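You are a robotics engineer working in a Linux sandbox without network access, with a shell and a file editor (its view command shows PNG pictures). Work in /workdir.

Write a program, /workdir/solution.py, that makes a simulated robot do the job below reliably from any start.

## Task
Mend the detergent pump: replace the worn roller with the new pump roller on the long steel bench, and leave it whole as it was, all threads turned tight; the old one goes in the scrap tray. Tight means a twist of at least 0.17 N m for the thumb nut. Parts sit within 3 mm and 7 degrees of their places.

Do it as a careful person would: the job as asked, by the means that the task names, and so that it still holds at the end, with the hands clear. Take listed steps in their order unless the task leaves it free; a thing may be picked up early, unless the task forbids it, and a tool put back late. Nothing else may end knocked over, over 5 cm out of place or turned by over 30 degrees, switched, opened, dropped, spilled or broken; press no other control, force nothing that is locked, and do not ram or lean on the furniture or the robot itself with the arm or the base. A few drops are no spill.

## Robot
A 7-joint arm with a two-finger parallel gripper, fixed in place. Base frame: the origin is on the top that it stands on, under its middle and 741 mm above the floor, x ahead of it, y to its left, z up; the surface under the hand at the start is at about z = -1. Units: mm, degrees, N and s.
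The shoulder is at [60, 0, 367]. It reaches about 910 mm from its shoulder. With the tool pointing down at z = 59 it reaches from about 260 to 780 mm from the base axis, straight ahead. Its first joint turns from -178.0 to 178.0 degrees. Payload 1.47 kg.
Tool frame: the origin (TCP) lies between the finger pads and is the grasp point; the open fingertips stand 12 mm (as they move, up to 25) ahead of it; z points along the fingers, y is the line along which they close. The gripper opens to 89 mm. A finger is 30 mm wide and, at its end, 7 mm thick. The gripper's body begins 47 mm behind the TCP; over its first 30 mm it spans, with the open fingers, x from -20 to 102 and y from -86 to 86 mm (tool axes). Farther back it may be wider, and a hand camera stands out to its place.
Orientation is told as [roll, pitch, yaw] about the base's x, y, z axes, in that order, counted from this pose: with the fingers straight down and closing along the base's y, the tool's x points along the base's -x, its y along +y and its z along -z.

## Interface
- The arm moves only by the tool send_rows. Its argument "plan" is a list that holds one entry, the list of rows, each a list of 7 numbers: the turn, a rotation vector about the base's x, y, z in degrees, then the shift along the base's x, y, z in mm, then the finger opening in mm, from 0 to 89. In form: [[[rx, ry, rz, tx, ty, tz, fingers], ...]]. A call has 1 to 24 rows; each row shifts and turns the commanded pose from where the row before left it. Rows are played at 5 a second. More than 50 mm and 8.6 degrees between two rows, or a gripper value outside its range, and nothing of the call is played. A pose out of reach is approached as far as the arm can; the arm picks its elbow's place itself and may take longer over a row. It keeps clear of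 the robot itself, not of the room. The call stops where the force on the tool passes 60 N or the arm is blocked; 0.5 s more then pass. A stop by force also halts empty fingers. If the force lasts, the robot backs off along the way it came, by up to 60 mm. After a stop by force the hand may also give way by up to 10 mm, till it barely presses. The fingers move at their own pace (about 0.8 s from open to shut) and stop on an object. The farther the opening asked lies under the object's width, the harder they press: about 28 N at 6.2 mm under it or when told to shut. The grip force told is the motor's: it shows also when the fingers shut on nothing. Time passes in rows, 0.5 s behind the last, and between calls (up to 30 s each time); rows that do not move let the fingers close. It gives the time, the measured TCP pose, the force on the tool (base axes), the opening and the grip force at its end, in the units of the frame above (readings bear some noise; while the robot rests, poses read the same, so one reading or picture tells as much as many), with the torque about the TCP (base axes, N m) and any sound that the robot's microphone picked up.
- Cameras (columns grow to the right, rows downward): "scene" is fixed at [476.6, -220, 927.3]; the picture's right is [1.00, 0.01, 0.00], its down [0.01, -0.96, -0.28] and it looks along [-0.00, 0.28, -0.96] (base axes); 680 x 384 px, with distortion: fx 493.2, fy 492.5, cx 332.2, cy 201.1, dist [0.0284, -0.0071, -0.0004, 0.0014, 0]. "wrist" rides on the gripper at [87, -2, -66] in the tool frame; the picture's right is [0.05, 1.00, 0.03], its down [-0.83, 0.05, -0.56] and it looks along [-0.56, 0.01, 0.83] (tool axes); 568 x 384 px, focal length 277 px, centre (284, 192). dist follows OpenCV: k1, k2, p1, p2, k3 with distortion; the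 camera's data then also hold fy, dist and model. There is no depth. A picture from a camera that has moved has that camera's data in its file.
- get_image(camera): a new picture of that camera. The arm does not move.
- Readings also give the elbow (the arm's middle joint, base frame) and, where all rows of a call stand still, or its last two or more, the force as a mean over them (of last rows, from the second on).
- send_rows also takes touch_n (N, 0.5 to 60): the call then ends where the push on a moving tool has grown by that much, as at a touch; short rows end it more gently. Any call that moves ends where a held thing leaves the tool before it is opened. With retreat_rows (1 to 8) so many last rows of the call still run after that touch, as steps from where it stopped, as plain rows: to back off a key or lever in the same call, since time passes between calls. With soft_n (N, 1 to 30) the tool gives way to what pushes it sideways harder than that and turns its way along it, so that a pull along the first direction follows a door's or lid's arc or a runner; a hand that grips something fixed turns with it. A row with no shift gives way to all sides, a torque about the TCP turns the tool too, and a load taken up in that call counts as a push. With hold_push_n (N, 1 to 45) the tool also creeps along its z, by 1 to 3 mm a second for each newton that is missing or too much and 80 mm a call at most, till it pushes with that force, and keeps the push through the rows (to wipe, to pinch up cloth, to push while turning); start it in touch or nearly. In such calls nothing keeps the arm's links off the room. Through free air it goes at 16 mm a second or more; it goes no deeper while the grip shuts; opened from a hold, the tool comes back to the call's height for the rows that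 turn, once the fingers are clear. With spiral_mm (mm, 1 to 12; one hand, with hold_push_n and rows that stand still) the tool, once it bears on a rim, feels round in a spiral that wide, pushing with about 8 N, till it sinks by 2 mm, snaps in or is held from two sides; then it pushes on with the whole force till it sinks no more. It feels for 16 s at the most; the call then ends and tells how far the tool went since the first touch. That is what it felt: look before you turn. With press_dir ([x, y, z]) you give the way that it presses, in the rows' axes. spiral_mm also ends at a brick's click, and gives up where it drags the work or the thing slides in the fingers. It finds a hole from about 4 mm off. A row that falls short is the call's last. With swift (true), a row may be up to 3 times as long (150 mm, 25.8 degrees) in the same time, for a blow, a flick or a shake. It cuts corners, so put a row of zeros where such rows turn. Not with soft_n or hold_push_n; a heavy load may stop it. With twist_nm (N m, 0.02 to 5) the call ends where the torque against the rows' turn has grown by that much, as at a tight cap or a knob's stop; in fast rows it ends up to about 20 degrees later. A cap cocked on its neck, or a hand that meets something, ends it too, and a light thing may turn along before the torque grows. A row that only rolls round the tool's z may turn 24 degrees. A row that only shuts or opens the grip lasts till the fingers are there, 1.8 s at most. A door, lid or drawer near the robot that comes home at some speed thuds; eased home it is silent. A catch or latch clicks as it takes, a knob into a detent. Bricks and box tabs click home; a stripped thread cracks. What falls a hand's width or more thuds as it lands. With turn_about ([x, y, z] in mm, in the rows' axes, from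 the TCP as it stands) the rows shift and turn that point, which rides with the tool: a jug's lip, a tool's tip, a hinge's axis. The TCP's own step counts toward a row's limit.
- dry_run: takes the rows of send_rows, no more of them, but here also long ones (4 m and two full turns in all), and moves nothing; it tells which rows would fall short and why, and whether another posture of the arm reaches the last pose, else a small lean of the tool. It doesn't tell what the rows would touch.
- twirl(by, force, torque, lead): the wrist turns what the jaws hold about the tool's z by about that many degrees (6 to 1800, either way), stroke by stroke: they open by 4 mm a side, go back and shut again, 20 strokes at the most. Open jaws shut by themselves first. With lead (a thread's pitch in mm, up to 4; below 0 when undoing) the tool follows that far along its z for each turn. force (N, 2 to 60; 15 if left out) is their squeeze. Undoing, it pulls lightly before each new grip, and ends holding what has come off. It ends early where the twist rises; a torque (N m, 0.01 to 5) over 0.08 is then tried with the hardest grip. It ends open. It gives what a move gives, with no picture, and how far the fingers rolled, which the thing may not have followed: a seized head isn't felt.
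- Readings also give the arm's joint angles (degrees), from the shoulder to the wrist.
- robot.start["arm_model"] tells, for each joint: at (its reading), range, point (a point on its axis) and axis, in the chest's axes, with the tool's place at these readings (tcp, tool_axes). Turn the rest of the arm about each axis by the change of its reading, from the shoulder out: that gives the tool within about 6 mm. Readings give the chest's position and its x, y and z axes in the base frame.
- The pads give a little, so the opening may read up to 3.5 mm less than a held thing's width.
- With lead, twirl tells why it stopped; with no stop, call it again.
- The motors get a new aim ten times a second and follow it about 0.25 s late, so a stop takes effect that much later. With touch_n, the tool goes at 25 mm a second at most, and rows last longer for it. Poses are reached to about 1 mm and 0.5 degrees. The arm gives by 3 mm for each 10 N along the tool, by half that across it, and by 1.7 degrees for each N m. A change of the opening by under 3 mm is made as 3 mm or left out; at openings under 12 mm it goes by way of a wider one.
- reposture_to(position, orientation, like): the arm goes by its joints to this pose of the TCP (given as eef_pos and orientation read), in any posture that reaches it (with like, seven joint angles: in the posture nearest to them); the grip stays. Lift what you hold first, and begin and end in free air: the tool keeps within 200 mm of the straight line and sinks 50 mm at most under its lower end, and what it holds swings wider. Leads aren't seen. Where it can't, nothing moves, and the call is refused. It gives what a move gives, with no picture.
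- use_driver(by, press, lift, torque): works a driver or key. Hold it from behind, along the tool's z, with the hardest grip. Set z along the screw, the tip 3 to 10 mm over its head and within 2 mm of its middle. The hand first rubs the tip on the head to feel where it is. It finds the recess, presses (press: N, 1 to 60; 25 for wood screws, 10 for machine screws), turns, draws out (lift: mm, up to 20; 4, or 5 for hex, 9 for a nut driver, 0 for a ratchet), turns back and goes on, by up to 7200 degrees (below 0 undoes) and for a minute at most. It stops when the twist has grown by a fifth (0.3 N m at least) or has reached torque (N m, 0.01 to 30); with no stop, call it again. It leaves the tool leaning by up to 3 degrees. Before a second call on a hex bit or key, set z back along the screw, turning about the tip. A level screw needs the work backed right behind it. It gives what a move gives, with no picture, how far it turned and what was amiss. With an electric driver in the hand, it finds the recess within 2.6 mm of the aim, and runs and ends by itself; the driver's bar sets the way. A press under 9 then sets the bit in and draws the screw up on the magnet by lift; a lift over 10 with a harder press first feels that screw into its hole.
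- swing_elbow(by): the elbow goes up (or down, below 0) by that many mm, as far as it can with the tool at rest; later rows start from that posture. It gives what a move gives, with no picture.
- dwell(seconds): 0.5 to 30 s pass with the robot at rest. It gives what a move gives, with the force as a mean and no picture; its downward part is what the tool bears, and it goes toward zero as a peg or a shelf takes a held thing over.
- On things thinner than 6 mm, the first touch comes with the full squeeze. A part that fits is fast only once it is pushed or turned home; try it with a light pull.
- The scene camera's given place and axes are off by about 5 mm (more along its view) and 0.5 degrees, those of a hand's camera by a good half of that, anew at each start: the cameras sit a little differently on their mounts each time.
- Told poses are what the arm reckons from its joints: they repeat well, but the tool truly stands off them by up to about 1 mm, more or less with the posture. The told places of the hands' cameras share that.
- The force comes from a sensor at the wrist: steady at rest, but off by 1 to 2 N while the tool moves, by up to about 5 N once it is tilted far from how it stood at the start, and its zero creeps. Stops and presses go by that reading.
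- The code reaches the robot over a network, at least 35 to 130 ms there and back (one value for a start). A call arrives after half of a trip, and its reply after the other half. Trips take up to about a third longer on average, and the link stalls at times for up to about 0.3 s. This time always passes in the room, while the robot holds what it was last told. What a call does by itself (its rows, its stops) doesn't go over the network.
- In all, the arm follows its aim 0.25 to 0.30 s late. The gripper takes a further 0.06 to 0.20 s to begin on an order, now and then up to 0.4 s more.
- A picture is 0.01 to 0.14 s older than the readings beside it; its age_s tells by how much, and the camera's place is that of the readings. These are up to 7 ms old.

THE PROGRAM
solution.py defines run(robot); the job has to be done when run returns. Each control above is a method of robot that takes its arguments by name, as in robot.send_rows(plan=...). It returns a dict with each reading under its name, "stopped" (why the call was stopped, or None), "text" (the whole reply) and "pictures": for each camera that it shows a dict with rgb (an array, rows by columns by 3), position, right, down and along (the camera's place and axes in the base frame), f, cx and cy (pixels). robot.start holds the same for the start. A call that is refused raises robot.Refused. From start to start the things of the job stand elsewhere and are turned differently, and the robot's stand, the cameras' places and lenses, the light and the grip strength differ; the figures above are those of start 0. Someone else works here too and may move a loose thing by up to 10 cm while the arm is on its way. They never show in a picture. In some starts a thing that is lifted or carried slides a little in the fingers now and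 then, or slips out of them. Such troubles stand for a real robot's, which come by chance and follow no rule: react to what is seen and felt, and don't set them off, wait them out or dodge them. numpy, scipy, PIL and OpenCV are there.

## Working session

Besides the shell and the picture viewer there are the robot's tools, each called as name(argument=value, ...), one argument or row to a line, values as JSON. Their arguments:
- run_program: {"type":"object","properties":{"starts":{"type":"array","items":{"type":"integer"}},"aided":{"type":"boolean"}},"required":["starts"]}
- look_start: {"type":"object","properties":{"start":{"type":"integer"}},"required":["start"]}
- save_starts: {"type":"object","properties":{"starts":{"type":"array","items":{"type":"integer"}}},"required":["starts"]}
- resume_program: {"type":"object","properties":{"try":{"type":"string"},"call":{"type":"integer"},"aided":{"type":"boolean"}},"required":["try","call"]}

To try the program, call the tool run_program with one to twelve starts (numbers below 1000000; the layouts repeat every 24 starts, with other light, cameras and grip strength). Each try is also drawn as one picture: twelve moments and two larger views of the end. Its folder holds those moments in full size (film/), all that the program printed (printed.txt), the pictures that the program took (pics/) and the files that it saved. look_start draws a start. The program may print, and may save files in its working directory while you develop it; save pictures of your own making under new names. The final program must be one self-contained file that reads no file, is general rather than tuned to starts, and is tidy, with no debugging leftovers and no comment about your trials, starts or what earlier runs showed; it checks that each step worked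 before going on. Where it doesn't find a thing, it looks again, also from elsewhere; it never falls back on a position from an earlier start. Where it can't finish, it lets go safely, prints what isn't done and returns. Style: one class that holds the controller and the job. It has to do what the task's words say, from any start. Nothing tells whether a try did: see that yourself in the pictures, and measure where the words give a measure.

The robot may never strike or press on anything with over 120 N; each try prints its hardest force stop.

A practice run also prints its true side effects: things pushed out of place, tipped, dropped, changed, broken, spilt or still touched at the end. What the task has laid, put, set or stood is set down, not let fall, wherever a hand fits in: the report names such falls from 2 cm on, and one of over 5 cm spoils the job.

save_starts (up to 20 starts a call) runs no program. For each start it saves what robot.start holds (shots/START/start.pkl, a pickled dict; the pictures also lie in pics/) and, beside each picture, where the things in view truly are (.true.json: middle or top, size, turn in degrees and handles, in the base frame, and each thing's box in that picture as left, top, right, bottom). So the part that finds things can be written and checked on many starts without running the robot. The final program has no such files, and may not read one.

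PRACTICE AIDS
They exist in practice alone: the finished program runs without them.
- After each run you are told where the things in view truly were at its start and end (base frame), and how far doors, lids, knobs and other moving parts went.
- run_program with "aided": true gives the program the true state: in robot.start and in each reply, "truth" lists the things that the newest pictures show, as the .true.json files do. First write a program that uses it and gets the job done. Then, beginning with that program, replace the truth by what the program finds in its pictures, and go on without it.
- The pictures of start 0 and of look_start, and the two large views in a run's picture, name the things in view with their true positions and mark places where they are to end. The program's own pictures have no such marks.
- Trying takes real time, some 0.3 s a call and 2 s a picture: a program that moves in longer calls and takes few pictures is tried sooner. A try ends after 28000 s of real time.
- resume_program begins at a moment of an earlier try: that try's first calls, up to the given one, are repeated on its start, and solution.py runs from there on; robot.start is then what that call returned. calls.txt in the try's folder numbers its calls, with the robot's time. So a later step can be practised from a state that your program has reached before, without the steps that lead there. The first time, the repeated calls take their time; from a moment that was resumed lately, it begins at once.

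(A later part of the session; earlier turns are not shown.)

```bash
cd /workdir && ls dev && wc -l dev/p?_*.py dev/log.py && cat dev/p0_head.py dev/p1_camera.py dev/p2_edges.py
```

```text
a.png
b.png
base.py
covers.pkl
crop.py
ed.py
geo.py
lay.py
lay2.py
log.py
m0.png
m1.png
m2.png
m3.png
mk.sh
mont.py
off.py
p0_head.py
p1_camera.py
p2_edges.py
p3_models.py
p4_find.py
p5_map.py
p6_arm.py
p7_pump.py
p8_room.py
p9_job.py
t1.py
t_find.py
t_geo.py
t_geo2.py
t_map.py
t_mod.py
t_nut.py
t_scene.py
tr.sh
v0.py
   44 dev/p0_head.py
  118 dev/p1_camera.py
  140 dev/p2_edges.py
  106 dev/p3_models.py
   69 dev/p4_find.py
   53 dev/p5_map.py
  157 dev/p6_arm.py
  114 dev/p7_pump.py
  129 dev/p8_room.py
  481 dev/p9_job.py
   42 dev/log.py
 1453 total
"""Replaces the worn roller of the detergent pump.

The pump is opened (thumb nuts, cover, retainer), the worn roller goes to the scrap tray, the
new one onto its pin, and the pump is closed and tightened. Parts are found by fitting their
outlines to the hand camera's pictures. Units: mm, degrees, N, N m.
"""
from types import SimpleNamespace

import cv2
import numpy as np
from scipy import ndimage
from scipy.spatial.transform import Rotation as Rot

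UP = np.array([0.0, 0.0, 1.0])
FINGERS_DOWN = np.diag([-1.0, 1.0, -1.0])
LIGHT, BLUE, FAINT = 0, 1, 2

# The pump at its nominal size, from the bench under its rotor; x runs through the studs.
BASE_LOW, BASE_HIGH = (-74.6, -63.0, -10.0), (74.6, 55.4, 43.0)
NOZZLE_X, NOZZLE_Y, NOZZLE_RADIUS, NOZZLE_TOP = 52.0, -71.0, 8.0, 27.0
WELL_RADIUS, WELL_TOP = 39.6, 53.3
STUD_X, STUD_TOP, PITCH, THREAD = 59.6, 100.5, 1.0, 5.8
POST_RADIUS, POST_TOP = 7.6, 88.8
PIN_CIRCLE, PIN_ANGLES, PIN_TOP = 23.1, (90.0, 210.0, 330.0), 75.5
ROLLER_TOP, ROLLER_RADIUS, ROLLER_HEIGHT, ROLLER_BORE = 69.1, 9.6, 23.0, 3.15
HUB_TOP, HUB_RADIUS, HUB_HEIGHT, RETAINER_HEIGHT, EYE_RADIUS, EYE_BORE = 85.6, 7.5, 12.55, 16.5, 7.1, 3.45
KNOB_TOP, KNOB_RADIUS, KNOB_HEIGHT = 110.1, 9.5, 16.0
COVER_RADIUS, COVER_HEIGHT, EAR_RADIUS, EAR_BORE = 47.4, 67.8, 10.7, 3.85
NUT_TOP, NUT_RADIUS, NUT_HEAD, NUT_HEIGHT, NUT_BORE = 113.3, 12.3, 12.9, 19.5, 3.3
TRAY_HALF, TRAY_HEIGHT, TRAY_FLOOR = (40.0, 45.0), 28.0, 4.0

# The arm: the wrist lies inward of the TCP and behind it, and keeps within a span of the shoulder.
SHOULDER = np.array([60.0, 0.0, 367.0])
WRIST_INWARD, WRIST_BEHIND, WRIST_SPAN = 76.0, 247.0, 628.0
NEAREST, WIDEST_SWING, WRIST_RANGE = 270.0, 97.0, 145.0

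BENCH_GUESS = -5.0
HIGH, SURVEY_HEIGHT = 335.0, 400.0
LEANS = (*range(0, 33, 4), -8, -16)
BARE = -100.0
LEVELS = np.arange(-10.0, 300.0, 10.0)
TIGHT = 0.26
TRIES = 4
CELL, PRESS = 3.0, 3.8

# ---------------------------------------------------------------- geometry and cameras

def rz(deg):
    c, s = np.cos(np.radians(deg)), np.sin(np.radians(deg))
    return np.array([[c, -s, 0.0], [s, c, 0.0], [0.0, 0.0, 1.0]])


def rotation(vector):
    return Rot.from_rotvec(np.asarray(vector, float), degrees=True).as_matrix()


def wrap(deg, period=360.0):
    return (deg + period / 2) % period - period / 2


def ramp(value, low, high):
    return np.clip((value - low) / (high - low), 0, 1)


def bearing(v):
    return float(np.degrees(np.arctan2(v[1], v[0])))


def unit(v):
    return v / np.maximum(np.linalg.norm(v, axis=-1, keepdims=True), 1e-9)


def apart(a, b):
    """Distance between two points as seen from above."""
    return float(np.hypot(a[0] - b[0], a[1] - b[1]))


def tool_axes(heading, lean=0.0):
    """The camera's side of the tool faces the heading; lean swings the fingers that way."""
    return rz(heading + 180) @ FINGERS_DOWN @ rotation([0, lean, 0])


def azimuth(place):
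    return bearing(place - SHOULDER)


def within_reach(place):
    """The nearest place at that height where the arm can easily hold the tool upright."""
    farthest = np.sqrt(WRIST_SPAN ** 2 - (place[2] + WRIST_BEHIND - SHOULDER[2]) ** 2) + WRIST_INWARD
    radius = np.clip(apart(place, SHOULDER), NEAREST, farthest)
    swing = np.clip(azimuth(place), -WIDEST_SWING, WIDEST_SWING)
    return SHOULDER + rz(swing) @ [radius, 0, place[2] - SHOULDER[2]]


def reaches(places, heading, lean, stretch=1.0):
    fingers = tool_axes(heading, lean)[:, 2]
    flange = places - WRIST_BEHIND * fingers - SHOULDER
    wrist = flange - WRIST_INWARD * unit(flange - np.multiply.outer(flange @ fingers, fingers))
    return np.linalg.norm(wrist, axis=-1) <= WRIST_SPAN + stretch


def make_view(picture, fix=None):
    """A picture with its camera and the channels in which edges are sought."""
    rgb = cv2.GaussianBlur(np.asarray(picture["rgb"], np.float32), (0, 0), 0.6)
    axes = np.array([picture["right"], picture["down"], picture["along"]], float)
    view = {
        "rgb": rgb,
        "channels": np.dstack([rgb.mean(2), rgb[..., 2] - rgb[..., 0]]),
        "told": (np.array(picture["position"], float), axes),
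        "focal": np.array([picture["f"], picture.get("fy", picture["f"])], float),
        "centre": np.array([picture["cx"], picture["cy"]], float) - 0.5,
        "dist": picture.get("dist"),
        "hidden": np.zeros(rgb.shape[:2], np.uint8),
    }
    return corrected(view, np.zeros(6) if fix is None else fix)


def corrected(view, fix):
    """The view with its camera shifted by fix[:3] and turned by fix[3:], in camera axes."""
    eye, axes = view["told"]
    return dict(view, eye=eye + axes.T @ fix[:3], axes=rotation(fix[3:]) @ axes)


def project(view, points):
    q = (np.asarray(points, float) - view["eye"]) @ view["axes"].T
    xy = np.clip(q[..., :2] / np.maximum(q[..., 2:], 1e-3), -2.0, 2.0)
    if view["dist"] is not None:
        k1, k2, p1, p2, k3 = view["dist"]
        x, y = xy[..., 0], xy[..., 1]
        r2 = np.minimum(x * x + y * y, 1.5)
        gain = 1 + r2 * (k1 + r2 * (k2 + r2 * k3))
        xy = np.stack([x * gain + 2 * p1 * x * y + p2 * (r2 + 2 * x * x),
                       y * gain + 2 * p2 * x * y + p1 * (r2 + 2 * y * y)], -1)
    return xy * view["focal"] + view["centre"]


def sample(image, pixels, outside=0.0):
    flat = np.asarray(pixels, np.float32).reshape(-1, 2)
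    grid = np.pad(flat, ((0, -len(flat) % 1024), (0, 0))).reshape(-1, 1024, 2)
    values = cv2.remap(image, grid, None, cv2.INTER_LINEAR, borderValue=(outside,) * 4)
    return values.reshape(-1, *image.shape[2:])[:len(flat)].reshape(pixels.shape[:-1] + image.shape[2:])


def in_sight(view, pixels, border=3):
    size = np.array(view["rgb"].shape[1::-1])
    inside = np.all((pixels > border) & (pixels < size - 1 - border), -1)
    return inside & (sample(view["hidden"], pixels) == 0)


def hide(view, blocks):
    """The view with what lies behind these blocks, each given by its corners, marked as hidden."""
    mask = view["hidden"].copy()
    for corners in blocks:
        cv2.fillConvexPoly(mask, cv2.convexHull(np.round(project(view, corners)).astype(np.int32)), 255)
    return dict(view, hidden=mask)


def ground_grid(centre, half, step, z):
    ticks = np.arange(-half, half + step / 2, step)
    x, y = np.meshgrid(centre[0] + ticks, centre[1] + ticks)
    return np.dstack([x, y, np.full(x.shape, float(z))])


# ---------------------------------------------------------------- outlines and their fit
# An outline has a row for each edge point: place, tangent, outward direction, channel,
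# polarity (1: the channel is higher inside, -1: lower, 0: either) and whether it shows.

def edge_rows(place, tangent, outward, channel, polarity, shows=True):
    rows = np.empty((len(place), 12))
    rows[:, 0:3], rows[:, 3:6], rows[:, 6:9] = place, tangent, outward
    rows[:, 9], rows[:, 10], rows[:, 11] = channel, polarity, shows
    return rows


def rim(centre, radius, channel, polarity, count=32):
    angle = np.arange(count) * 2 * np.pi / count
    c, s, zero = np.cos(angle), np.sin(angle), np.zeros(count)
    outward = np.stack([c, s, zero], 1)
    return edge_rows(centre + radius * outward, np.stack([-s, c, zero], 1), outward, channel, polarity)


def flanks(top, radius, height, eye, channel, polarity, count=6):
    towards = (eye - top)[:2]
    spread = np.arccos(min(1.0, radius / max(np.hypot(*towards), 1e-6)))
    angle = np.repeat(np.arctan2(towards[1], towards[0]) + np.array([-spread, spread]), count)
    outward = np.stack([np.cos(angle), np.sin(angle), 0 * angle], 1)
    drop = np.tile(np.linspace(0.1, 0.9, count), 2)[:, None] * height * UP
    return edge_rows(top + radius * outward - drop, UP, outward, channel, polarity, spread > 1.1)


def drum(radius, height, bevel, eye, channel, polarity, foot=True):
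    """A cylinder that hangs from the origin: its top rim, its flanks and the near side of its foot."""
    upper = rim(-bevel * UP, radius - bevel, channel, polarity)
    lower = rim((bevel - height) * UP, radius - bevel, channel, polarity)
    sight = unit(eye - upper[:, :3])
    facing = np.sum(sight * upper[:, 6:9], 1)
    grazing = bevel * unit(upper[:, 6:9] * sight[:, 2:] - np.outer(facing, UP))
    near = facing > 0.12
    upper[:, :3] += np.where(near[:, None], bevel * UP, grazing)
    upper[near, 9:11] = LIGHT, 1
    upper[:, 11] = near | (facing < 0.0)
    lower[:, :3] += grazing
    lower[:, 11] = near & foot
    return np.vstack([upper, lower, flanks(0 * UP, radius, height, eye, channel, polarity)])


def slab(low, high, fillet, eye, channel, polarity, count=16):
    """The silhouette of a box with rounded edges, without its lower edges."""
    low, high = np.array(low, float) + fillet, np.array(high, float) - fillet
    rows = []
    for along in range(3):
        a, b = (along + 1) % 3, (along + 2) % 3
        for side_a, side_b in ((1, 1), (1, -1), (-1, 1), (-1, -1)):
            side = np.zeros(3)
            side[a], side[b] = side_a, side_b
            if side[2] < 0:
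                continue
            place = np.tile(np.where(side > 0, high, low), (count if along < 2 else count // 3, 1))
            place[:, along] = np.linspace(low[along] + 1, high[along] - 1, len(place))
            sight = place[0] - eye
            outward = np.zeros(3)
            outward[a], outward[b] = -sight[b], sight[a]
            outward = unit(outward * np.sign(outward @ side))
            shows = outward[a] * side_a > 0 and outward[b] * side_b > 0
            rows.append(edge_rows(place + fillet * outward, np.eye(3)[along], outward, channel, polarity, shows))
    return np.vstack(rows)


def placed(model, view, origin, axes, scale):
    """A model's outline in the base frame, as that view would see it."""
    rows = model(axes.T @ (view["eye"] - origin) / scale)
    rows[:, :9] = (rows[:, :9].reshape(-1, 3) @ axes.T).reshape(-1, 9)
    rows[:, :3] = origin + scale * rows[:, :3]
    return rows


def image_normals(view, rows):
    pixels = project(view, rows[:, :3])
    tangent = unit(project(view, rows[:, :3] + 0.1 * rows[:, 3:6]) - pixels)
    normal = tangent[:, ::-1] * [1, -1]
    outward = project(view, rows[:, :3] + 0.1 * rows[:, 6:9]) - pixels
    return pixels, normal * np.where(np.sum(normal * outward, 1) < 0, -1, 1)[:, None]


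def edge_strength(view, rows, pixels, normal):
    """The step of each row's channel across the edge, and the step that counts as a clear one."""
    inner = sample(view["channels"], pixels - 0.8 * normal)
    outer = sample(view["channels"], pixels + 0.8 * normal)
    step = np.where(rows[:, 9] == BLUE, (inner - outer)[..., 1], (inner - outer)[..., 0])
    step = np.where(rows[:, 10] == 0, np.abs(step), step * rows[:, 10])
    return step, (2.5 + 0.02 * (inner + outer)[..., 0]) * np.where(rows[:, 9] == FAINT, 0.5, 1.0)


def match_edges(view, rows, span):
    """For each row the nearby edge in the picture (span in pixels), its normal and a weight."""
    pixels, normal = image_normals(view, rows)
    offsets = np.arange(-span - 0.5, span + 0.6, 0.5)
    step, clear = edge_strength(view, rows, pixels + offsets[:, None, None] * normal, normal)
    peak = (step[1:-1] >= step[:-2]) & (step[1:-1] >= step[2:])
    merit = np.sqrt(np.maximum(step / clear, 0))[1:-1] * peak
    best = np.argmax(merit * np.exp(-0.5 * (offsets[1:-1, None] / (0.7 * span)) ** 2), 0)
    index = np.arange(len(rows))
    before, here, after = (step[best + k, index] for k in range(3))
    shift = np.clip(0.5 * (after - before) / np.maximum(2 * here - before - after, 1e-6), -1, 1)
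    found = pixels + (offsets[best + 1] + 0.5 * shift)[:, None] * normal
    visible = (rows[:, 11] > 0) & in_sight(view, pixels)
    weight = np.clip(merit[best, index] ** 2 - 0.5, 0, 1) * visible * in_sight(view, found)
    return found, normal, weight, visible


def fit(scene, guess, spread, spans=(6, 3, 2), prior=None):
    """Fits the parameters of scene(x), a list of (view, outline), to the pictures' edges.

    Returns them, and for each outline the share of its visible points that lie on an edge.
    """
    x = np.array(guess, float)
    prior = x.copy() if prior is None else np.asarray(prior, float)
    spread = np.asarray(spread, float)

    def misses(at):
        pixels = np.vstack([project(view, rows[:, :3]) for view, rows in scene(at)])
        return np.sum((pixels - found) * normal, 1)

    for span in spans:
        matches = [match_edges(view, rows, span) for view, rows in scene(x)]
        found, normal, weight, visible = (np.concatenate(part) for part in zip(*matches))
        miss = misses(x)
        slope = np.stack([(misses(x + 1e-3 * step) - miss) / 1e-3 for step in np.diag(spread)], 1)
        change = np.zeros(len(x))
        for tolerance in np.geomspace(0.6 * span, 0.2 * span, 8):
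            trust = weight / (1 + ((miss + slope @ change) / tolerance) ** 2) ** 2
            change = -np.linalg.solve(slope.T @ (trust[:, None] * slope) + np.eye(len(x)),
                                      slope.T @ (trust * miss) + (x - prior) / spread)
        x += change * spread
    cuts = np.cumsum([len(match[2]) for match in matches])[:-1]
    good = np.split(weight * (np.abs(misses(x)) < 1.0), cuts)
    return x, [g.sum() / max(v.sum(), 12) for g, v in zip(good, np.split(visible, cuts))]


def agreed(shares):
    """The share that two views at least, and half of them, bear out."""
    return sorted(shares)[-min(len(shares), max(2, len(shares) // 2))]
```

```bash
cd /workdir && cat dev/p3_models.py dev/p4_find.py dev/p5_map.py
```

```text
# ---------------------------------------------------------------- the things' outlines
# A loose part has its origin in the middle of its top face.

def moved(model, origin):
    def outline(eye):
        rows = model(eye - origin)
        rows[:, :3] += origin
        return rows
    return outline


def pin_place(angle, z):
    return rz(angle) @ np.array([PIN_CIRCLE, 0.0, z])


def base_outline(eye):
    rows = slab(BASE_LOW, BASE_HIGH, 4.2, eye, BLUE, 1)
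    rows[rows[:, 2] < 8, 11] = 0
    return np.vstack([rows, rim(WELL_TOP * UP, WELL_RADIUS, BLUE, -1)])


def posts_outline(eye):
    return np.vstack([flanks(np.array([x, 0, POST_TOP - 2]), POST_RADIUS, 42, eye, LIGHT, -1, 8)
                      for x in (-STUD_X, STUD_X)])


def nut_outline(eye):
    return np.vstack([drum(NUT_RADIUS, NUT_HEAD, 0.95, eye, LIGHT, -1), rim(0 * UP, NUT_BORE, LIGHT, -1, 16)])


def knob_outline(eye):
    return drum(KNOB_RADIUS, KNOB_HEIGHT - 1, 0.0, eye, LIGHT, -1)


def cover_outline(eye):
    rows = [knob_outline(eye), rim(-KNOB_HEIGHT * UP, COVER_RADIUS, FAINT, 0)]
    for x in (-STUD_X, STUD_X):
        middle = np.array([x, 0.0, -KNOB_HEIGHT])
        ear = rim(middle, EAR_RADIUS, FAINT, 0)
        ear[:, 11] = np.hypot(ear[:, 0], ear[:, 1]) > COVER_RADIUS + 5
        hole = rim(middle, EAR_BORE, FAINT, 0, 16)
        rows += [ear, hole]
    return np.vstack(rows)


def retainer_outline(eye):
    rows = [drum(HUB_RADIUS, HUB_HEIGHT, 0.8, eye, BLUE, -1, foot=False)]
    for angle in PIN_ANGLES:
        middle = pin_place(angle, -HUB_HEIGHT)
        ring = rim(middle, EYE_RADIUS, BLUE, -1, 24)
        ring[:, 11] = ring[:, 6:8] @ unit(middle[:2]) > -0.7
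        near = np.sum((eye - ring[:, :3]) * ring[:, 6:9], 1) > 0
        ring[near, 2] -= 2.65
        rows += [ring, rim(middle, EYE_BORE, BLUE, 1, 12)]
    return np.vstack(rows)


def roller_outline(eye):
    return np.vstack([drum(ROLLER_RADIUS, ROLLER_HEIGHT - 1.3, 0.1, eye, LIGHT, 0),
                      rim(0 * UP, ROLLER_BORE, LIGHT, -1, 16)])


def tray_outline(eye):
    rows = []
    for turn in range(4):
        outward, along = rz(90 * turn).T[:2]
        places = TRAY_HALF[turn % 2] * outward + np.outer(np.linspace(-30, 30, 14), along)
        rows.append(edge_rows(places, along, outward, BLUE, -1, (eye - places) @ outward < 0.25 * eye[2]))
    return np.vstack(rows)


def fingertip(opening):
    """How far the fingertips stand ahead of the TCP."""
    return float(np.interp(opening, (0, 18, 30, 45, 65, 89), (24.3, 24.9, 24.6, 23.2, 19.5, 12.0)))


def finger_blocks(opening):
    """The corners of the fingers and their knuckles, in the tool frame."""
    tip, inner = fingertip(opening), opening / 2
    blocks = (((15.5, inner, inner + 8, tip + 1), (15.5, inner, inner + 15, tip - 45)),
              ((16, inner + 8, inner + 26, tip - 38), (20, 14, inner + 45, -70)))
    return np.array([[(sx * x, side * y, z) for x, *ys, z in block for y in ys for sx in (-1, 1)]
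                     for block in blocks for side in (-1, 1)])


def hand_discs(opening):
    """The hand's underside as level discs: x, y, z in the tool frame, and radius."""
    half, tip = opening / 2, fingertip(opening)
    finger = np.array([(-8, half + 3, tip, 8), (8, half + 3, tip, 8), (0, half + 2, 0, 16),
                       (0, half + 18, -15, 18), (0, half + 26, -45, 22)])
    body = [(0, 0, -47, 28), (0, 0, -75, 45), (0, 0, -130, 52), (-38, 0, -88, 22),
            (45, 0, -50, 22), (85, 0, -47, 24), (108, 0, -60, 24)]
    return np.vstack([finger, finger * [1, -1, 1, 1], body])


def make_part(name, outline, colour, radius, height, seat, entry, depth=13.0, period=0, discs=()):
    """A loose part. It is gripped that deep, and meets its pins at the height entry over its seat.

    where is "pump" (proud of its seat by that much), "hand", "bench", "tray", "astray" or "lost".
    """
    return SimpleNamespace(
        name=name, outline=outline, colour=colour, radius=radius, height=height, seat=seat, entry=entry,
        depth=depth, period=period, discs=np.array([(0, 0, radius), *discs], float),
        where="pump", proud=0.0, top=None, yaw=0.0, spot=None, tried=[])

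# ---------------------------------------------------------------- finding things by colour

def colour_maps(view):
    """How much of each colour a pixel has (0 to 1), with the colour cast taken out."""
    log = np.log(view["rgb"] + 5.0)
    light = log.mean(2)
    plain = (light > np.percentile(light, 35)) & (np.ptp(log, axis=2) < 0.45)
    log -= np.median(log[plain] if plain.sum() > 500 else log.reshape(-1, 3), axis=0)
    r, g, b = np.moveaxis(log, 2, 0)
    around = cv2.medianBlur(view["channels"][..., LIGHT].astype(np.uint8), 41)
    return {
        "blue": ramp(b - r, 0.35, 0.65),
        "red": ramp(r - g, 0.55, 0.8) * ramp((g - b) - 0.45 * (r - g), 0.15, 0.0),
        "orange": ramp(r - b, 0.45, 0.8) * ramp(r - g, 0.3, 0.45) * ramp((g - b) - 0.3 * (r - g), -0.1, 0.05),
        "brown": ramp(g, -0.4, -0.7) * ramp(r - b, 0.2, 0.35) * ramp(g - b, 0.05, 0.15) * ramp(r - g, 0.7, 0.5),
        "white": ramp(light - np.log(around + 5.0), 0.0, 0.3) * ramp(np.ptp(log, axis=2), 0.35, 0.2),
        "black": ramp(log.max(2), -0.4, -0.8) * ramp(np.ptp(log, axis=2), 0.6, 0.35),
    }


def pump_candidates(view, centre, half):
    """Rough places of the pump in a picture from afar: (score, origin, yaw), the best first."""
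    colours, step = colour_maps(view), 5.0

    def layer(name, z):
        return sample(colours[name], project(view, ground_grid(centre, half, step, z)))

    grid = ground_grid(centre, half, step, BENCH_GUESS)
    top = layer("blue", BENCH_GUESS + BASE_HIGH[2])
    around = np.minimum(top, layer("blue", BENCH_GUESS))
    black = cv2.dilate(cv2.blur(layer("black", BENCH_GUESS + NUT_TOP - 6), (3, 3)), np.ones((2, 2)))
    tray = cv2.dilate(cv2.blur(layer("red", BENCH_GUESS + 15), (13, 13)), np.ones((41, 41)))
    cells = ground_grid((0, 0), 170, step, 0)
    yaws, scores = np.arange(0, 360, 7.5), []
    for yaw in yaws:
        x, y, _ = np.moveaxis(cells @ rz(yaw), 2, 0)
        beyond = np.maximum(np.abs(x) - BASE_HIGH[0], np.maximum(y - BASE_HIGH[1], BASE_LOW[1] - y))
        knobs = np.hypot(np.minimum(np.abs(x), np.abs(np.abs(x) - STUD_X)), y) < 6
        terms = ((top, (beyond < -2) & (np.hypot(x, y) > 46), 1.0), (top, np.hypot(x, y) < 30, -0.3),
                 (around, (beyond > 4) & (beyond < 22), -1.0), (black, knobs, 0.5),
                 (tray, np.hypot(x - 155, y) < 12, 0.25))
        scores.append(sum(cv2.filter2D(image, -1, (gain * mask / mask.sum()).astype(np.float32))
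                          for image, mask, gain in terms))
    best, turn = np.max(scores, 0), np.argmax(scores, 0)
    best[np.hypot(grid[..., 0], grid[..., 1]) > 800] = 0
    peaks = np.argwhere((best == ndimage.maximum_filter(best, 25)) & (best > 0.6))
    return sorted(((best[i, j], grid[i, j], yaws[turn[i, j]]) for i, j in peaks), key=lambda c: -c[0])



def seen_colour(views, colour, grid):
    """How much of that colour the views agree to see at each point of a level grid."""
    layers = []
    for view in views:
        pixels = project(view, grid)
        layers.append(np.ma.array(sample(colour_maps(view)[colour], pixels), mask=~in_sight(view, pixels)))
    return np.ma.median(np.ma.stack(layers), axis=0).filled(0).astype(np.float32)


def colour_spots(views, colour, centre, half, radius):
    """Places at the level of centre where a patch of that colour and size shows, the clearest first."""
    step = radius / 6
    grid = ground_grid(centre, half, step, centre[2])
    distance = np.linalg.norm(ground_grid((0, 0), 2 * radius, step, 0), axis=2) / radius
    inside, outside = distance < 1, (distance > 1.4) & (distance < 2)
    score = cv2.filter2D(seen_colour(views, colour, grid), -1, inside / inside.sum() - outside / outside.sum())
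    peaks = np.argwhere((score == ndimage.maximum_filter(score, 13)) & (score > 0.12))
    return [grid[i, j] for i, j in sorted(peaks, key=lambda peak: -score[tuple(peak)])]


# ---------------------------------------------------------------- what stands on the bench

def edge_field(view):
    """For each pixel the doubled compass direction that its edge would have if it were level."""
    log = cv2.GaussianBlur(np.log(view["rgb"] + 20), (0, 0), 0.8)
    gx, gy = cv2.Sobel(log, -1, 1, 0, scale=1 / 8), cv2.Sobel(log, -1, 0, 1, scale=1 / 8)
    strongest = np.hypot(gx, gy).argmax(2)[..., None]
    gx, gy = (np.take_along_axis(g, strongest, 2)[..., 0] for g in (gx, gy))
    x, y = np.moveaxis((np.dstack(np.indices(gx.shape)[::-1]) - view["centre"]) / view["focal"], 2, 0)
    normal = np.dstack([gx, gy, -gx * x - gy * y]) @ view["axes"]
    angle = 2 * np.arctan2(normal[..., 1], normal[..., 0])
    grain = np.percentile(np.hypot(gx, gy), 30)
    weight = ramp(np.hypot(gx, gy), 2 * grain, 3 * grain + 0.008)
    field = cv2.GaussianBlur(np.dstack([weight * np.cos(angle), weight * np.sin(angle)]), (0, 0), 0.8)
    seen = cv2.dilate(view["hidden"], np.ones((15, 15))) == 0
    return (np.dstack([field, np.ones(seen.shape)]) * seen[..., None]).astype(np.float32)


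def grid_to_picture(view, grid, height):
    lens = np.eye(3)
    lens[:2] = np.column_stack([np.diag(view["focal"]), view["centre"]])
    corner = grid[0, 0] + height * UP - view["eye"]
    return lens @ view["axes"] @ np.column_stack([grid[0, 1] - grid[0, 0], grid[1, 0] - grid[0, 0], corner])


def relief(views, grid):
    """Above each cell of the bench the highest edge on which the views agree; BARE for none."""
    def gathered(images, warps):
        return sum(cv2.warpPerspective(image, warp, grid.shape[:2], flags=cv2.INTER_LINEAR | cv2.WARP_INVERSE_MAP)
                   for image, warp in zip(images, warps))

    fields = [edge_field(view) for view in views]
    best = [np.zeros(field.shape[:2], np.float32) for field in fields]
    layers = []
    for level in np.arange(0.0, 295.0, 5.0):
        warps = [grid_to_picture(view, grid, level) for view in views]
        along, across, count = np.moveaxis(gathered(fields, warps), 2, 0)
        agreement = np.hypot(along, across) / (count + 1.5)
        layers.append((level, warps, agreement, count))
        for image, warp in zip(best, warps):
            np.maximum(image, cv2.warpPerspective(agreement, warp, image.shape[::-1]), out=image)
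    best = [cv2.dilate(image, np.ones((3, 3))) * field[..., 2] for image, field in zip(best, fields)]
    heights = np.full(grid.shape[:2], BARE)
    for level, warps, agreement, count in layers:
        hit = (agreement > 0.48) & (count > 3.5) & (agreement * count > 0.86 * gathered(best, warps))
        labels = ndimage.label(hit, np.ones((3, 3)))[0]
        heights[hit & (np.bincount(labels.ravel())[labels] >= 4)] = level
    for level in (45, 130):
        labels = ndimage.label(ndimage.binary_dilation(heights > level, iterations=2))[0] * (heights > level)
        heights[(labels > 0) & (np.bincount(labels.ravel())[labels] < 25)] = BARE
    return heights
```

```bash
cd /workdir && cat dev/p6_arm.py dev/p7_pump.py
```

```text
class PumpRepair:
    """The arm's controller and the job."""

    def __init__(self, robot):
        self.robot = robot
        self.reading = robot.start
        self.aim, self.aim_axes = self.position, self.axes
        self.jaws = float(robot.start["opening"])
        self.fix = np.zeros(6)
        self.origin, self.yaw, self.scale = None, 0.0, 1.0
        self.grid = self.relief = self.room = self.tray = self.held = None
        self.offset, self.tilt, self.twist = np.zeros(3), 0.0, 0.0
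        self.nuts = [make_part("thumb nut", nut_outline, "black", NUT_RADIUS, NUT_HEIGHT, np.array([x, 0, NUT_TOP]),
                               STUD_TOP + NUT_HEIGHT - NUT_TOP) for x in (STUD_X, -STUD_X)]
        self.cover = make_part("cover", cover_outline, "black", KNOB_RADIUS, COVER_HEIGHT, KNOB_TOP * UP,
                               STUD_TOP - POST_TOP, period=180,
                               discs=[(0, 0, COVER_RADIUS), (STUD_X, 0, EAR_RADIUS), (-STUD_X, 0, EAR_RADIUS)])
        self.retainer = make_part("retainer", retainer_outline, "orange", HUB_RADIUS, RETAINER_HEIGHT, HUB_TOP * UP,
                                  PIN_TOP - ROLLER_TOP, depth=10.0, period=120,
                                  discs=[(*pin_place(angle, 0)[:2], EYE_RADIUS) for angle in PIN_ANGLES])
        self.worn, self.new = (make_part(name, roller_outline, colour, ROLLER_RADIUS, ROLLER_HEIGHT, None,
                                         PIN_TOP + ROLLER_HEIGHT - ROLLER_TOP)
                               for name, colour in (("worn roller", "orange"), ("new roller", "white")))
        self.new.where = "lost"
        self.parts = [self.cover, self.retainer, *self.nuts, self.worn, self.new]

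    # ------------------------------------------------------------ readings and motion

    @property
    def position(self):
        return np.array(self.reading["eef_pos"], float)

    @property
    def axes(self):
        return Rot.from_euler("xyz", self.reading["orientation"], degrees=True).as_matrix() @ FINGERS_DOWN

    @property
    def heading(self):
        return bearing(self.aim_axes[:, 1]) + 90

    @property
    def lean(self):
        return float(np.degrees(np.arcsin(self.aim_axes[2, 0])))

    def easy_heading(self, place):
        """The heading at which the last joint would be in the middle of its range there."""
        return self.heading + self.reading["joint angles"][6] + wrap(azimuth(place) - azimuth(self.position))

    def turn_to(self, place, heading):
        """The turn to that heading which keeps the last joint within its range."""
        easy = self.easy_heading(place)
        return easy + wrap(heading - easy) - self.heading

    def play(self, rows, **options):
        """Plays rows of (turn, shift, opening) and tells why they were stopped, if they were."""
        rows = np.array(rows, float)
        rows[:, :6] = np.diff(np.round(np.cumsum(rows[:, :6], 0), 1), axis=0, prepend=0)
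        for part in np.array_split(rows, (len(rows) + 23) // 24):
            self.reading = self.robot.send_rows(plan=[part.tolist()], **options)
            self.jaws = float(part[-1, 6])
            travel = part[:, 3:6].sum(0)
            trace(self, part, options)
            if self.reading["stopped"] or "hold_push_n" in options:
                if "touch_n" in options and not part[:, :3].any():
                    self.aim = self.aim + unit(travel) * (unit(travel) @ (self.position - self.aim))
                else:
                    self.aim, self.aim_axes = self.position, self.axes
                return self.reading["stopped"]
            self.aim = self.aim + travel
            for turn in part[:, :3]:
                self.aim_axes = rotation(turn) @ self.aim_axes
        return None

    def rest(self, count=1, opening=None):
        return [[0, 0, 0, 0, 0, 0, self.jaws if opening is None else opening]] * count

    def line(self, shift, step):
        count = max(1, int(np.ceil(np.linalg.norm(shift) / step)))
        return [[0, 0, 0, *(np.asarray(shift) / count), self.jaws]] * count

    def roll(self, angle, rise=0.0, step=23.5):
        """Rows that roll the tool about its own axis, anticlockwise from above."""
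        count = max(1, int(np.ceil(abs(angle) / step)))
        back = -self.aim_axes[:, 2]
        return [[*(back * angle / count), *(back * rise / count), self.jaws]] * count

    def go(self, place=None, heading=None, lean=None, step=35.0):
        """Moves through free air in a straight line."""
        place = self.aim if place is None else np.array(place, float)
        heading = self.heading if heading is None else heading
        goal = tool_axes(heading, self.lean if lean is None else lean)
        turn = self.turn_to(place, heading)
        tip = Rot.from_matrix((rz(turn) @ self.aim_axes).T @ goal).as_rotvec(degrees=True)
        count = 1 + int(max(np.linalg.norm(place - self.aim) / step, np.hypot(turn, np.linalg.norm(tip)) / 8.0))
        stages = [rz(turn * t) @ self.aim_axes @ rotation(tip * t) for t in np.linspace(0, 1, count + 1)]
        stopped = self.play([[*Rot.from_matrix(b @ a.T).as_rotvec(degrees=True), *((place - self.aim) / count),
                              self.jaws] for a, b in zip(stages, stages[1:])])
        if stopped or np.linalg.norm(self.position - place) > 6:
            raise RuntimeError(f"the arm did not get where it should ({stopped})")

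    def rise(self, height, step=35.0):
        if self.aim[2] < height - 1:
            self.go([*self.aim[:2], height], step=step)

    def fly(self, place, heading, height=HIGH):
        """Goes round the base above everything on the bench, as near to the place as is easy."""
        goal = within_reach(np.array([*place[:2], height]))
        if self.aim[2] < HIGH - 1:
            above = np.array([*self.aim[:2], HIGH])
            self.go(above if reaches(above, self.heading, self.lean) else within_reach(above))
        start, swing = azimuth(self.aim), azimuth(goal) - azimuth(self.aim)
        radii = apart(self.aim, SHOULDER), apart(goal, SHOULDER)
        legs = int(abs(swing) // 35) + 1 + (abs(start) > WIDEST_SWING + 1)
        for leg in range(1, legs):
            radius = np.interp(leg, (0, legs), radii)
            self.go(SHOULDER + rz(start + swing * leg / legs) @ [radius, 0, height - SHOULDER[2]],
                    self.heading + swing / legs, step=48.0)
        self.go(goal, heading, 0.0, step=48.0)

    def approach(self, point, target, heights, touch=6.0):
        """Brings a point of the tool down over a target in legs that each undo the last one's error."""
        for height in heights:
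            shift = target + height * UP - (self.position + self.axes @ point)
            if self.play(self.line(shift, 5.0), touch_n=touch):
                raise RuntimeError("something is in the way")

    def lower(self, depth, touch=3.0, step=1.2):
        """Goes down until something bears the tool; true if it does."""
        return bool(self.play(self.line(-depth * UP, step), touch_n=touch))

    def tug(self, height):
        """Pulls up lightly; true if something holds the tool back."""
        for _ in range(3):
            start = self.position[2]
            if not self.play(self.line(height * UP, 0.7), touch_n=3.0):
                break
            if self.position[2] < start + 0.5:
                return True
        return False

    def feel_in(self):
        """Presses down and feels round for a hole."""
        self.play(self.rest(2), hold_push_n=6.0, spiral_mm=4.0, press_dir=[0, 0, -1])

    def look(self):
        self.play(self.rest())
        reply = self.robot.get_image(camera="wrist")
        trace(self, None, None)
        log_truth(self, reply)
        fingers = self.position + finger_blocks(self.reading["opening"]) @ self.axes.T
        return hide(make_view(reply["pictures"]["wrist"], self.fix), fingers)

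    def overview(self):
        trace(self, None, None)
        return make_view(self.robot.get_image(camera="scene")["pictures"]["scene"])

    # ------------------------------------------------------------ the pump

    def on_pump(self, point):
        return self.origin + self.scale * rz(self.yaw) @ np.asarray(point, float)

    def pump_models(self):
        """Outlines of the pump and of the parts that show on it now."""
        models = [base_outline]
        models += [moved(nut_outline, nut.seat + nut.proud * UP) for nut in self.nuts if nut.where == "pump"]
        if self.cover.where == "pump":
            return models + [moved(knob_outline, self.cover.seat)]
        if self.retainer.where == "pump":
            return models + [posts_outline, moved(retainer_outline, self.retainer.seat)]
        seats = [pin_place(angle, ROLLER_TOP) for angle in PIN_ANGLES]
        return models + [posts_outline] + [moved(roller_outline, seat) for seat in seats
                                           if "pump" in (self.worn.where, self.new.where)
                                           or apart(seat, self.worn.seat) > 1]

    def fit_pump(self, view, spans=(6, 4, 2, 2)):
        """Fits the pump near where it was: how well the picture bears it out, its origin, yaw and size."""
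        def scene(x):
            return [(view, np.vstack([placed(model, view, x[:3], rz(x[3]), x[4]) for model in models]))]

        if self.held:
            view = hide(view, [np.vstack([rim(self.held_top() - drop * UP, self.held.radius + 1, LIGHT, 0)[:, :3]
                                          for drop in (0, min(self.held.height, ROLLER_HEIGHT))])])
        models, known = self.pump_models(), self.room is not None
        spread = [10, 10, 0.01, 5, 1e-4] if known else [10, 10, 5, 5, 0.03]
        x, (share,) = fit(scene, [*self.origin, self.yaw, self.scale], spread, spans)
        log('pump', share, x[:2], x[3])
        return share, x[:3], x[3], x[4]

    def follow_pump(self, view):
        share, *pose = max(self.fit_pump(view), self.fit_pump(view, (20, 14, 8, 4, 2, 2)), key=lambda found: found[0])
        if share > 0.45:
            self.origin, self.yaw, self.scale = pose
        return share > 0.45

    def calibrate(self, views, spans, knob_top=None):
        """Fits the closed pump's place and size and the hand camera's mounting error."""
        def scene(x):
            models = [base_outline, moved(knob_outline, self.cover.seat),
                      *(moved(nut_outline, nut.seat + proud * UP) for nut, proud in zip(self.nuts, x[5:7]))]
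            return [(view, placed(model, view, x[:3] - x[4] * KNOB_TOP * UP, rz(x[3]), x[4]))
                    for view in (corrected(v, x[7:]) for v in views) for model in models]

        guess = np.array([*self.on_pump(KNOB_TOP * UP), self.yaw, self.scale, 0.7, 0.7, *self.fix])
        prior = np.array([*guess[:2], BENCH_GUESS + KNOB_TOP, self.yaw, 1.0, 0.7, 0.7, *np.zeros(6)])
        spread = np.array([10, 10, 6, 5, 0.03, 0.8, 0.8, 2, 2, 4, 0.3, 0.3, 0.3])
        if knob_top is not None:
            guess[7:10] += views[0]["axes"] @ UP * (knob_top - guess[2])
            guess[2], prior[2], spread[2] = knob_top, knob_top, 0.01
        x, shares = fit(scene, guess, spread, spans, prior)
        log('views', np.reshape(shares, (len(views), -1)).mean(1))
        if np.mean(shares) < 0.62:
            raise RuntimeError("the pictures of the pump do not agree")
        self.origin, self.yaw, self.scale, self.fix = x[:3] - x[4] * KNOB_TOP * UP, x[3], x[4], x[7:]
        self.nuts[0].proud, self.nuts[1].proud = x[5:7]
        log('closed', float(np.mean(shares)), self.origin, self.yaw, str(round(self.scale, 4)), self.fix, x[5:7])

    def spot_pump(self, place):
        """Looks at a place from above; true if the pump is there."""
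        self.fly(place, azimuth(place))
        view, before, trials = self.look(), (self.origin, self.yaw), []
        for _, origin, yaw in pump_candidates(view, self.aim, 330)[:2]:
            for flip in (0, 180):
                self.origin = origin if before[0] is None else np.append(origin[:2], before[0][2])
                self.yaw = yaw + flip
                trials.append(self.fit_pump(view, (10, 8, 5, 3, 2)))
        self.origin, self.yaw = before
        share, *pose = max(trials, key=lambda trial: trial[0], default=(0,))
        if share > 0.5:
            self.origin, self.yaw, self.scale = pose
        return share > 0.5

    def find_pump(self):
        for swing in (0, 40, 80, -40, -80):
            places = [origin for _, origin, _ in pump_candidates(self.overview(), (0, 0), 800)[:2]]
            if any(self.spot_pump(place) for place in places + [rz(swing) @ [600, 0, 0]]):
                return
        raise RuntimeError("the pump was not found")

    def survey(self):
        """Measures the pump from all sides and by touch, and maps what stands around it."""
        self.jaws, self.room = 89.0, None
        self.find_pump()
        far, near, middle = [], [], self.on_pump([0, -60, 0])
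        for turn, distance in ((-20, 0), (-70, 20), (-135, 40), (-130, 170), (-95, 160), (-55, 170), (-15, 150),
                               (25, 160), (65, 150), (105, 130), (135, 150), (125, -20), (70, -20)):
            heading = azimuth(middle) + turn
            self.fly(middle + rz(heading) @ [distance, 0, 0], heading, SURVEY_HEIGHT)
            far.append(self.look())
        self.calibrate(far[::2], (6, 4, 2))
        self.map_bench(far)
        above = self.on_pump((NUT_TOP + 45) * UP)
        for heading in np.linspace(*self.free_arc(above), 4)[::-1]:
            self.travel(above, heading)
            near.append(self.look())
        self.calibrate(near + far[::4], (6, 4, 2))
        self.jaws = 0.0
        self.go(self.on_pump(KNOB_TOP * UP) + 42 * UP, self.yaw)
        if not self.lower(34, 2.5, 1.5):
            raise RuntimeError("the cover's knob was not felt where it was seen")
        knob_top = self.position[2] - fingertip(0)
        self.rise(self.aim[2] + 30)
        self.calibrate(near + far[::4], (3, 2, 2), knob_top)
        far = [corrected(view, self.fix) for view in far]
        self.see_tray(far, self.origin)
        self.see_part(self.new, far, self.origin, 330)
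        for part in (self.cover, self.retainer, *self.nuts):
            self.reserve(part)
        self.chart()
        np.savez_compressed('map.npz', h=self.heights, yaw=self.yaw)
```

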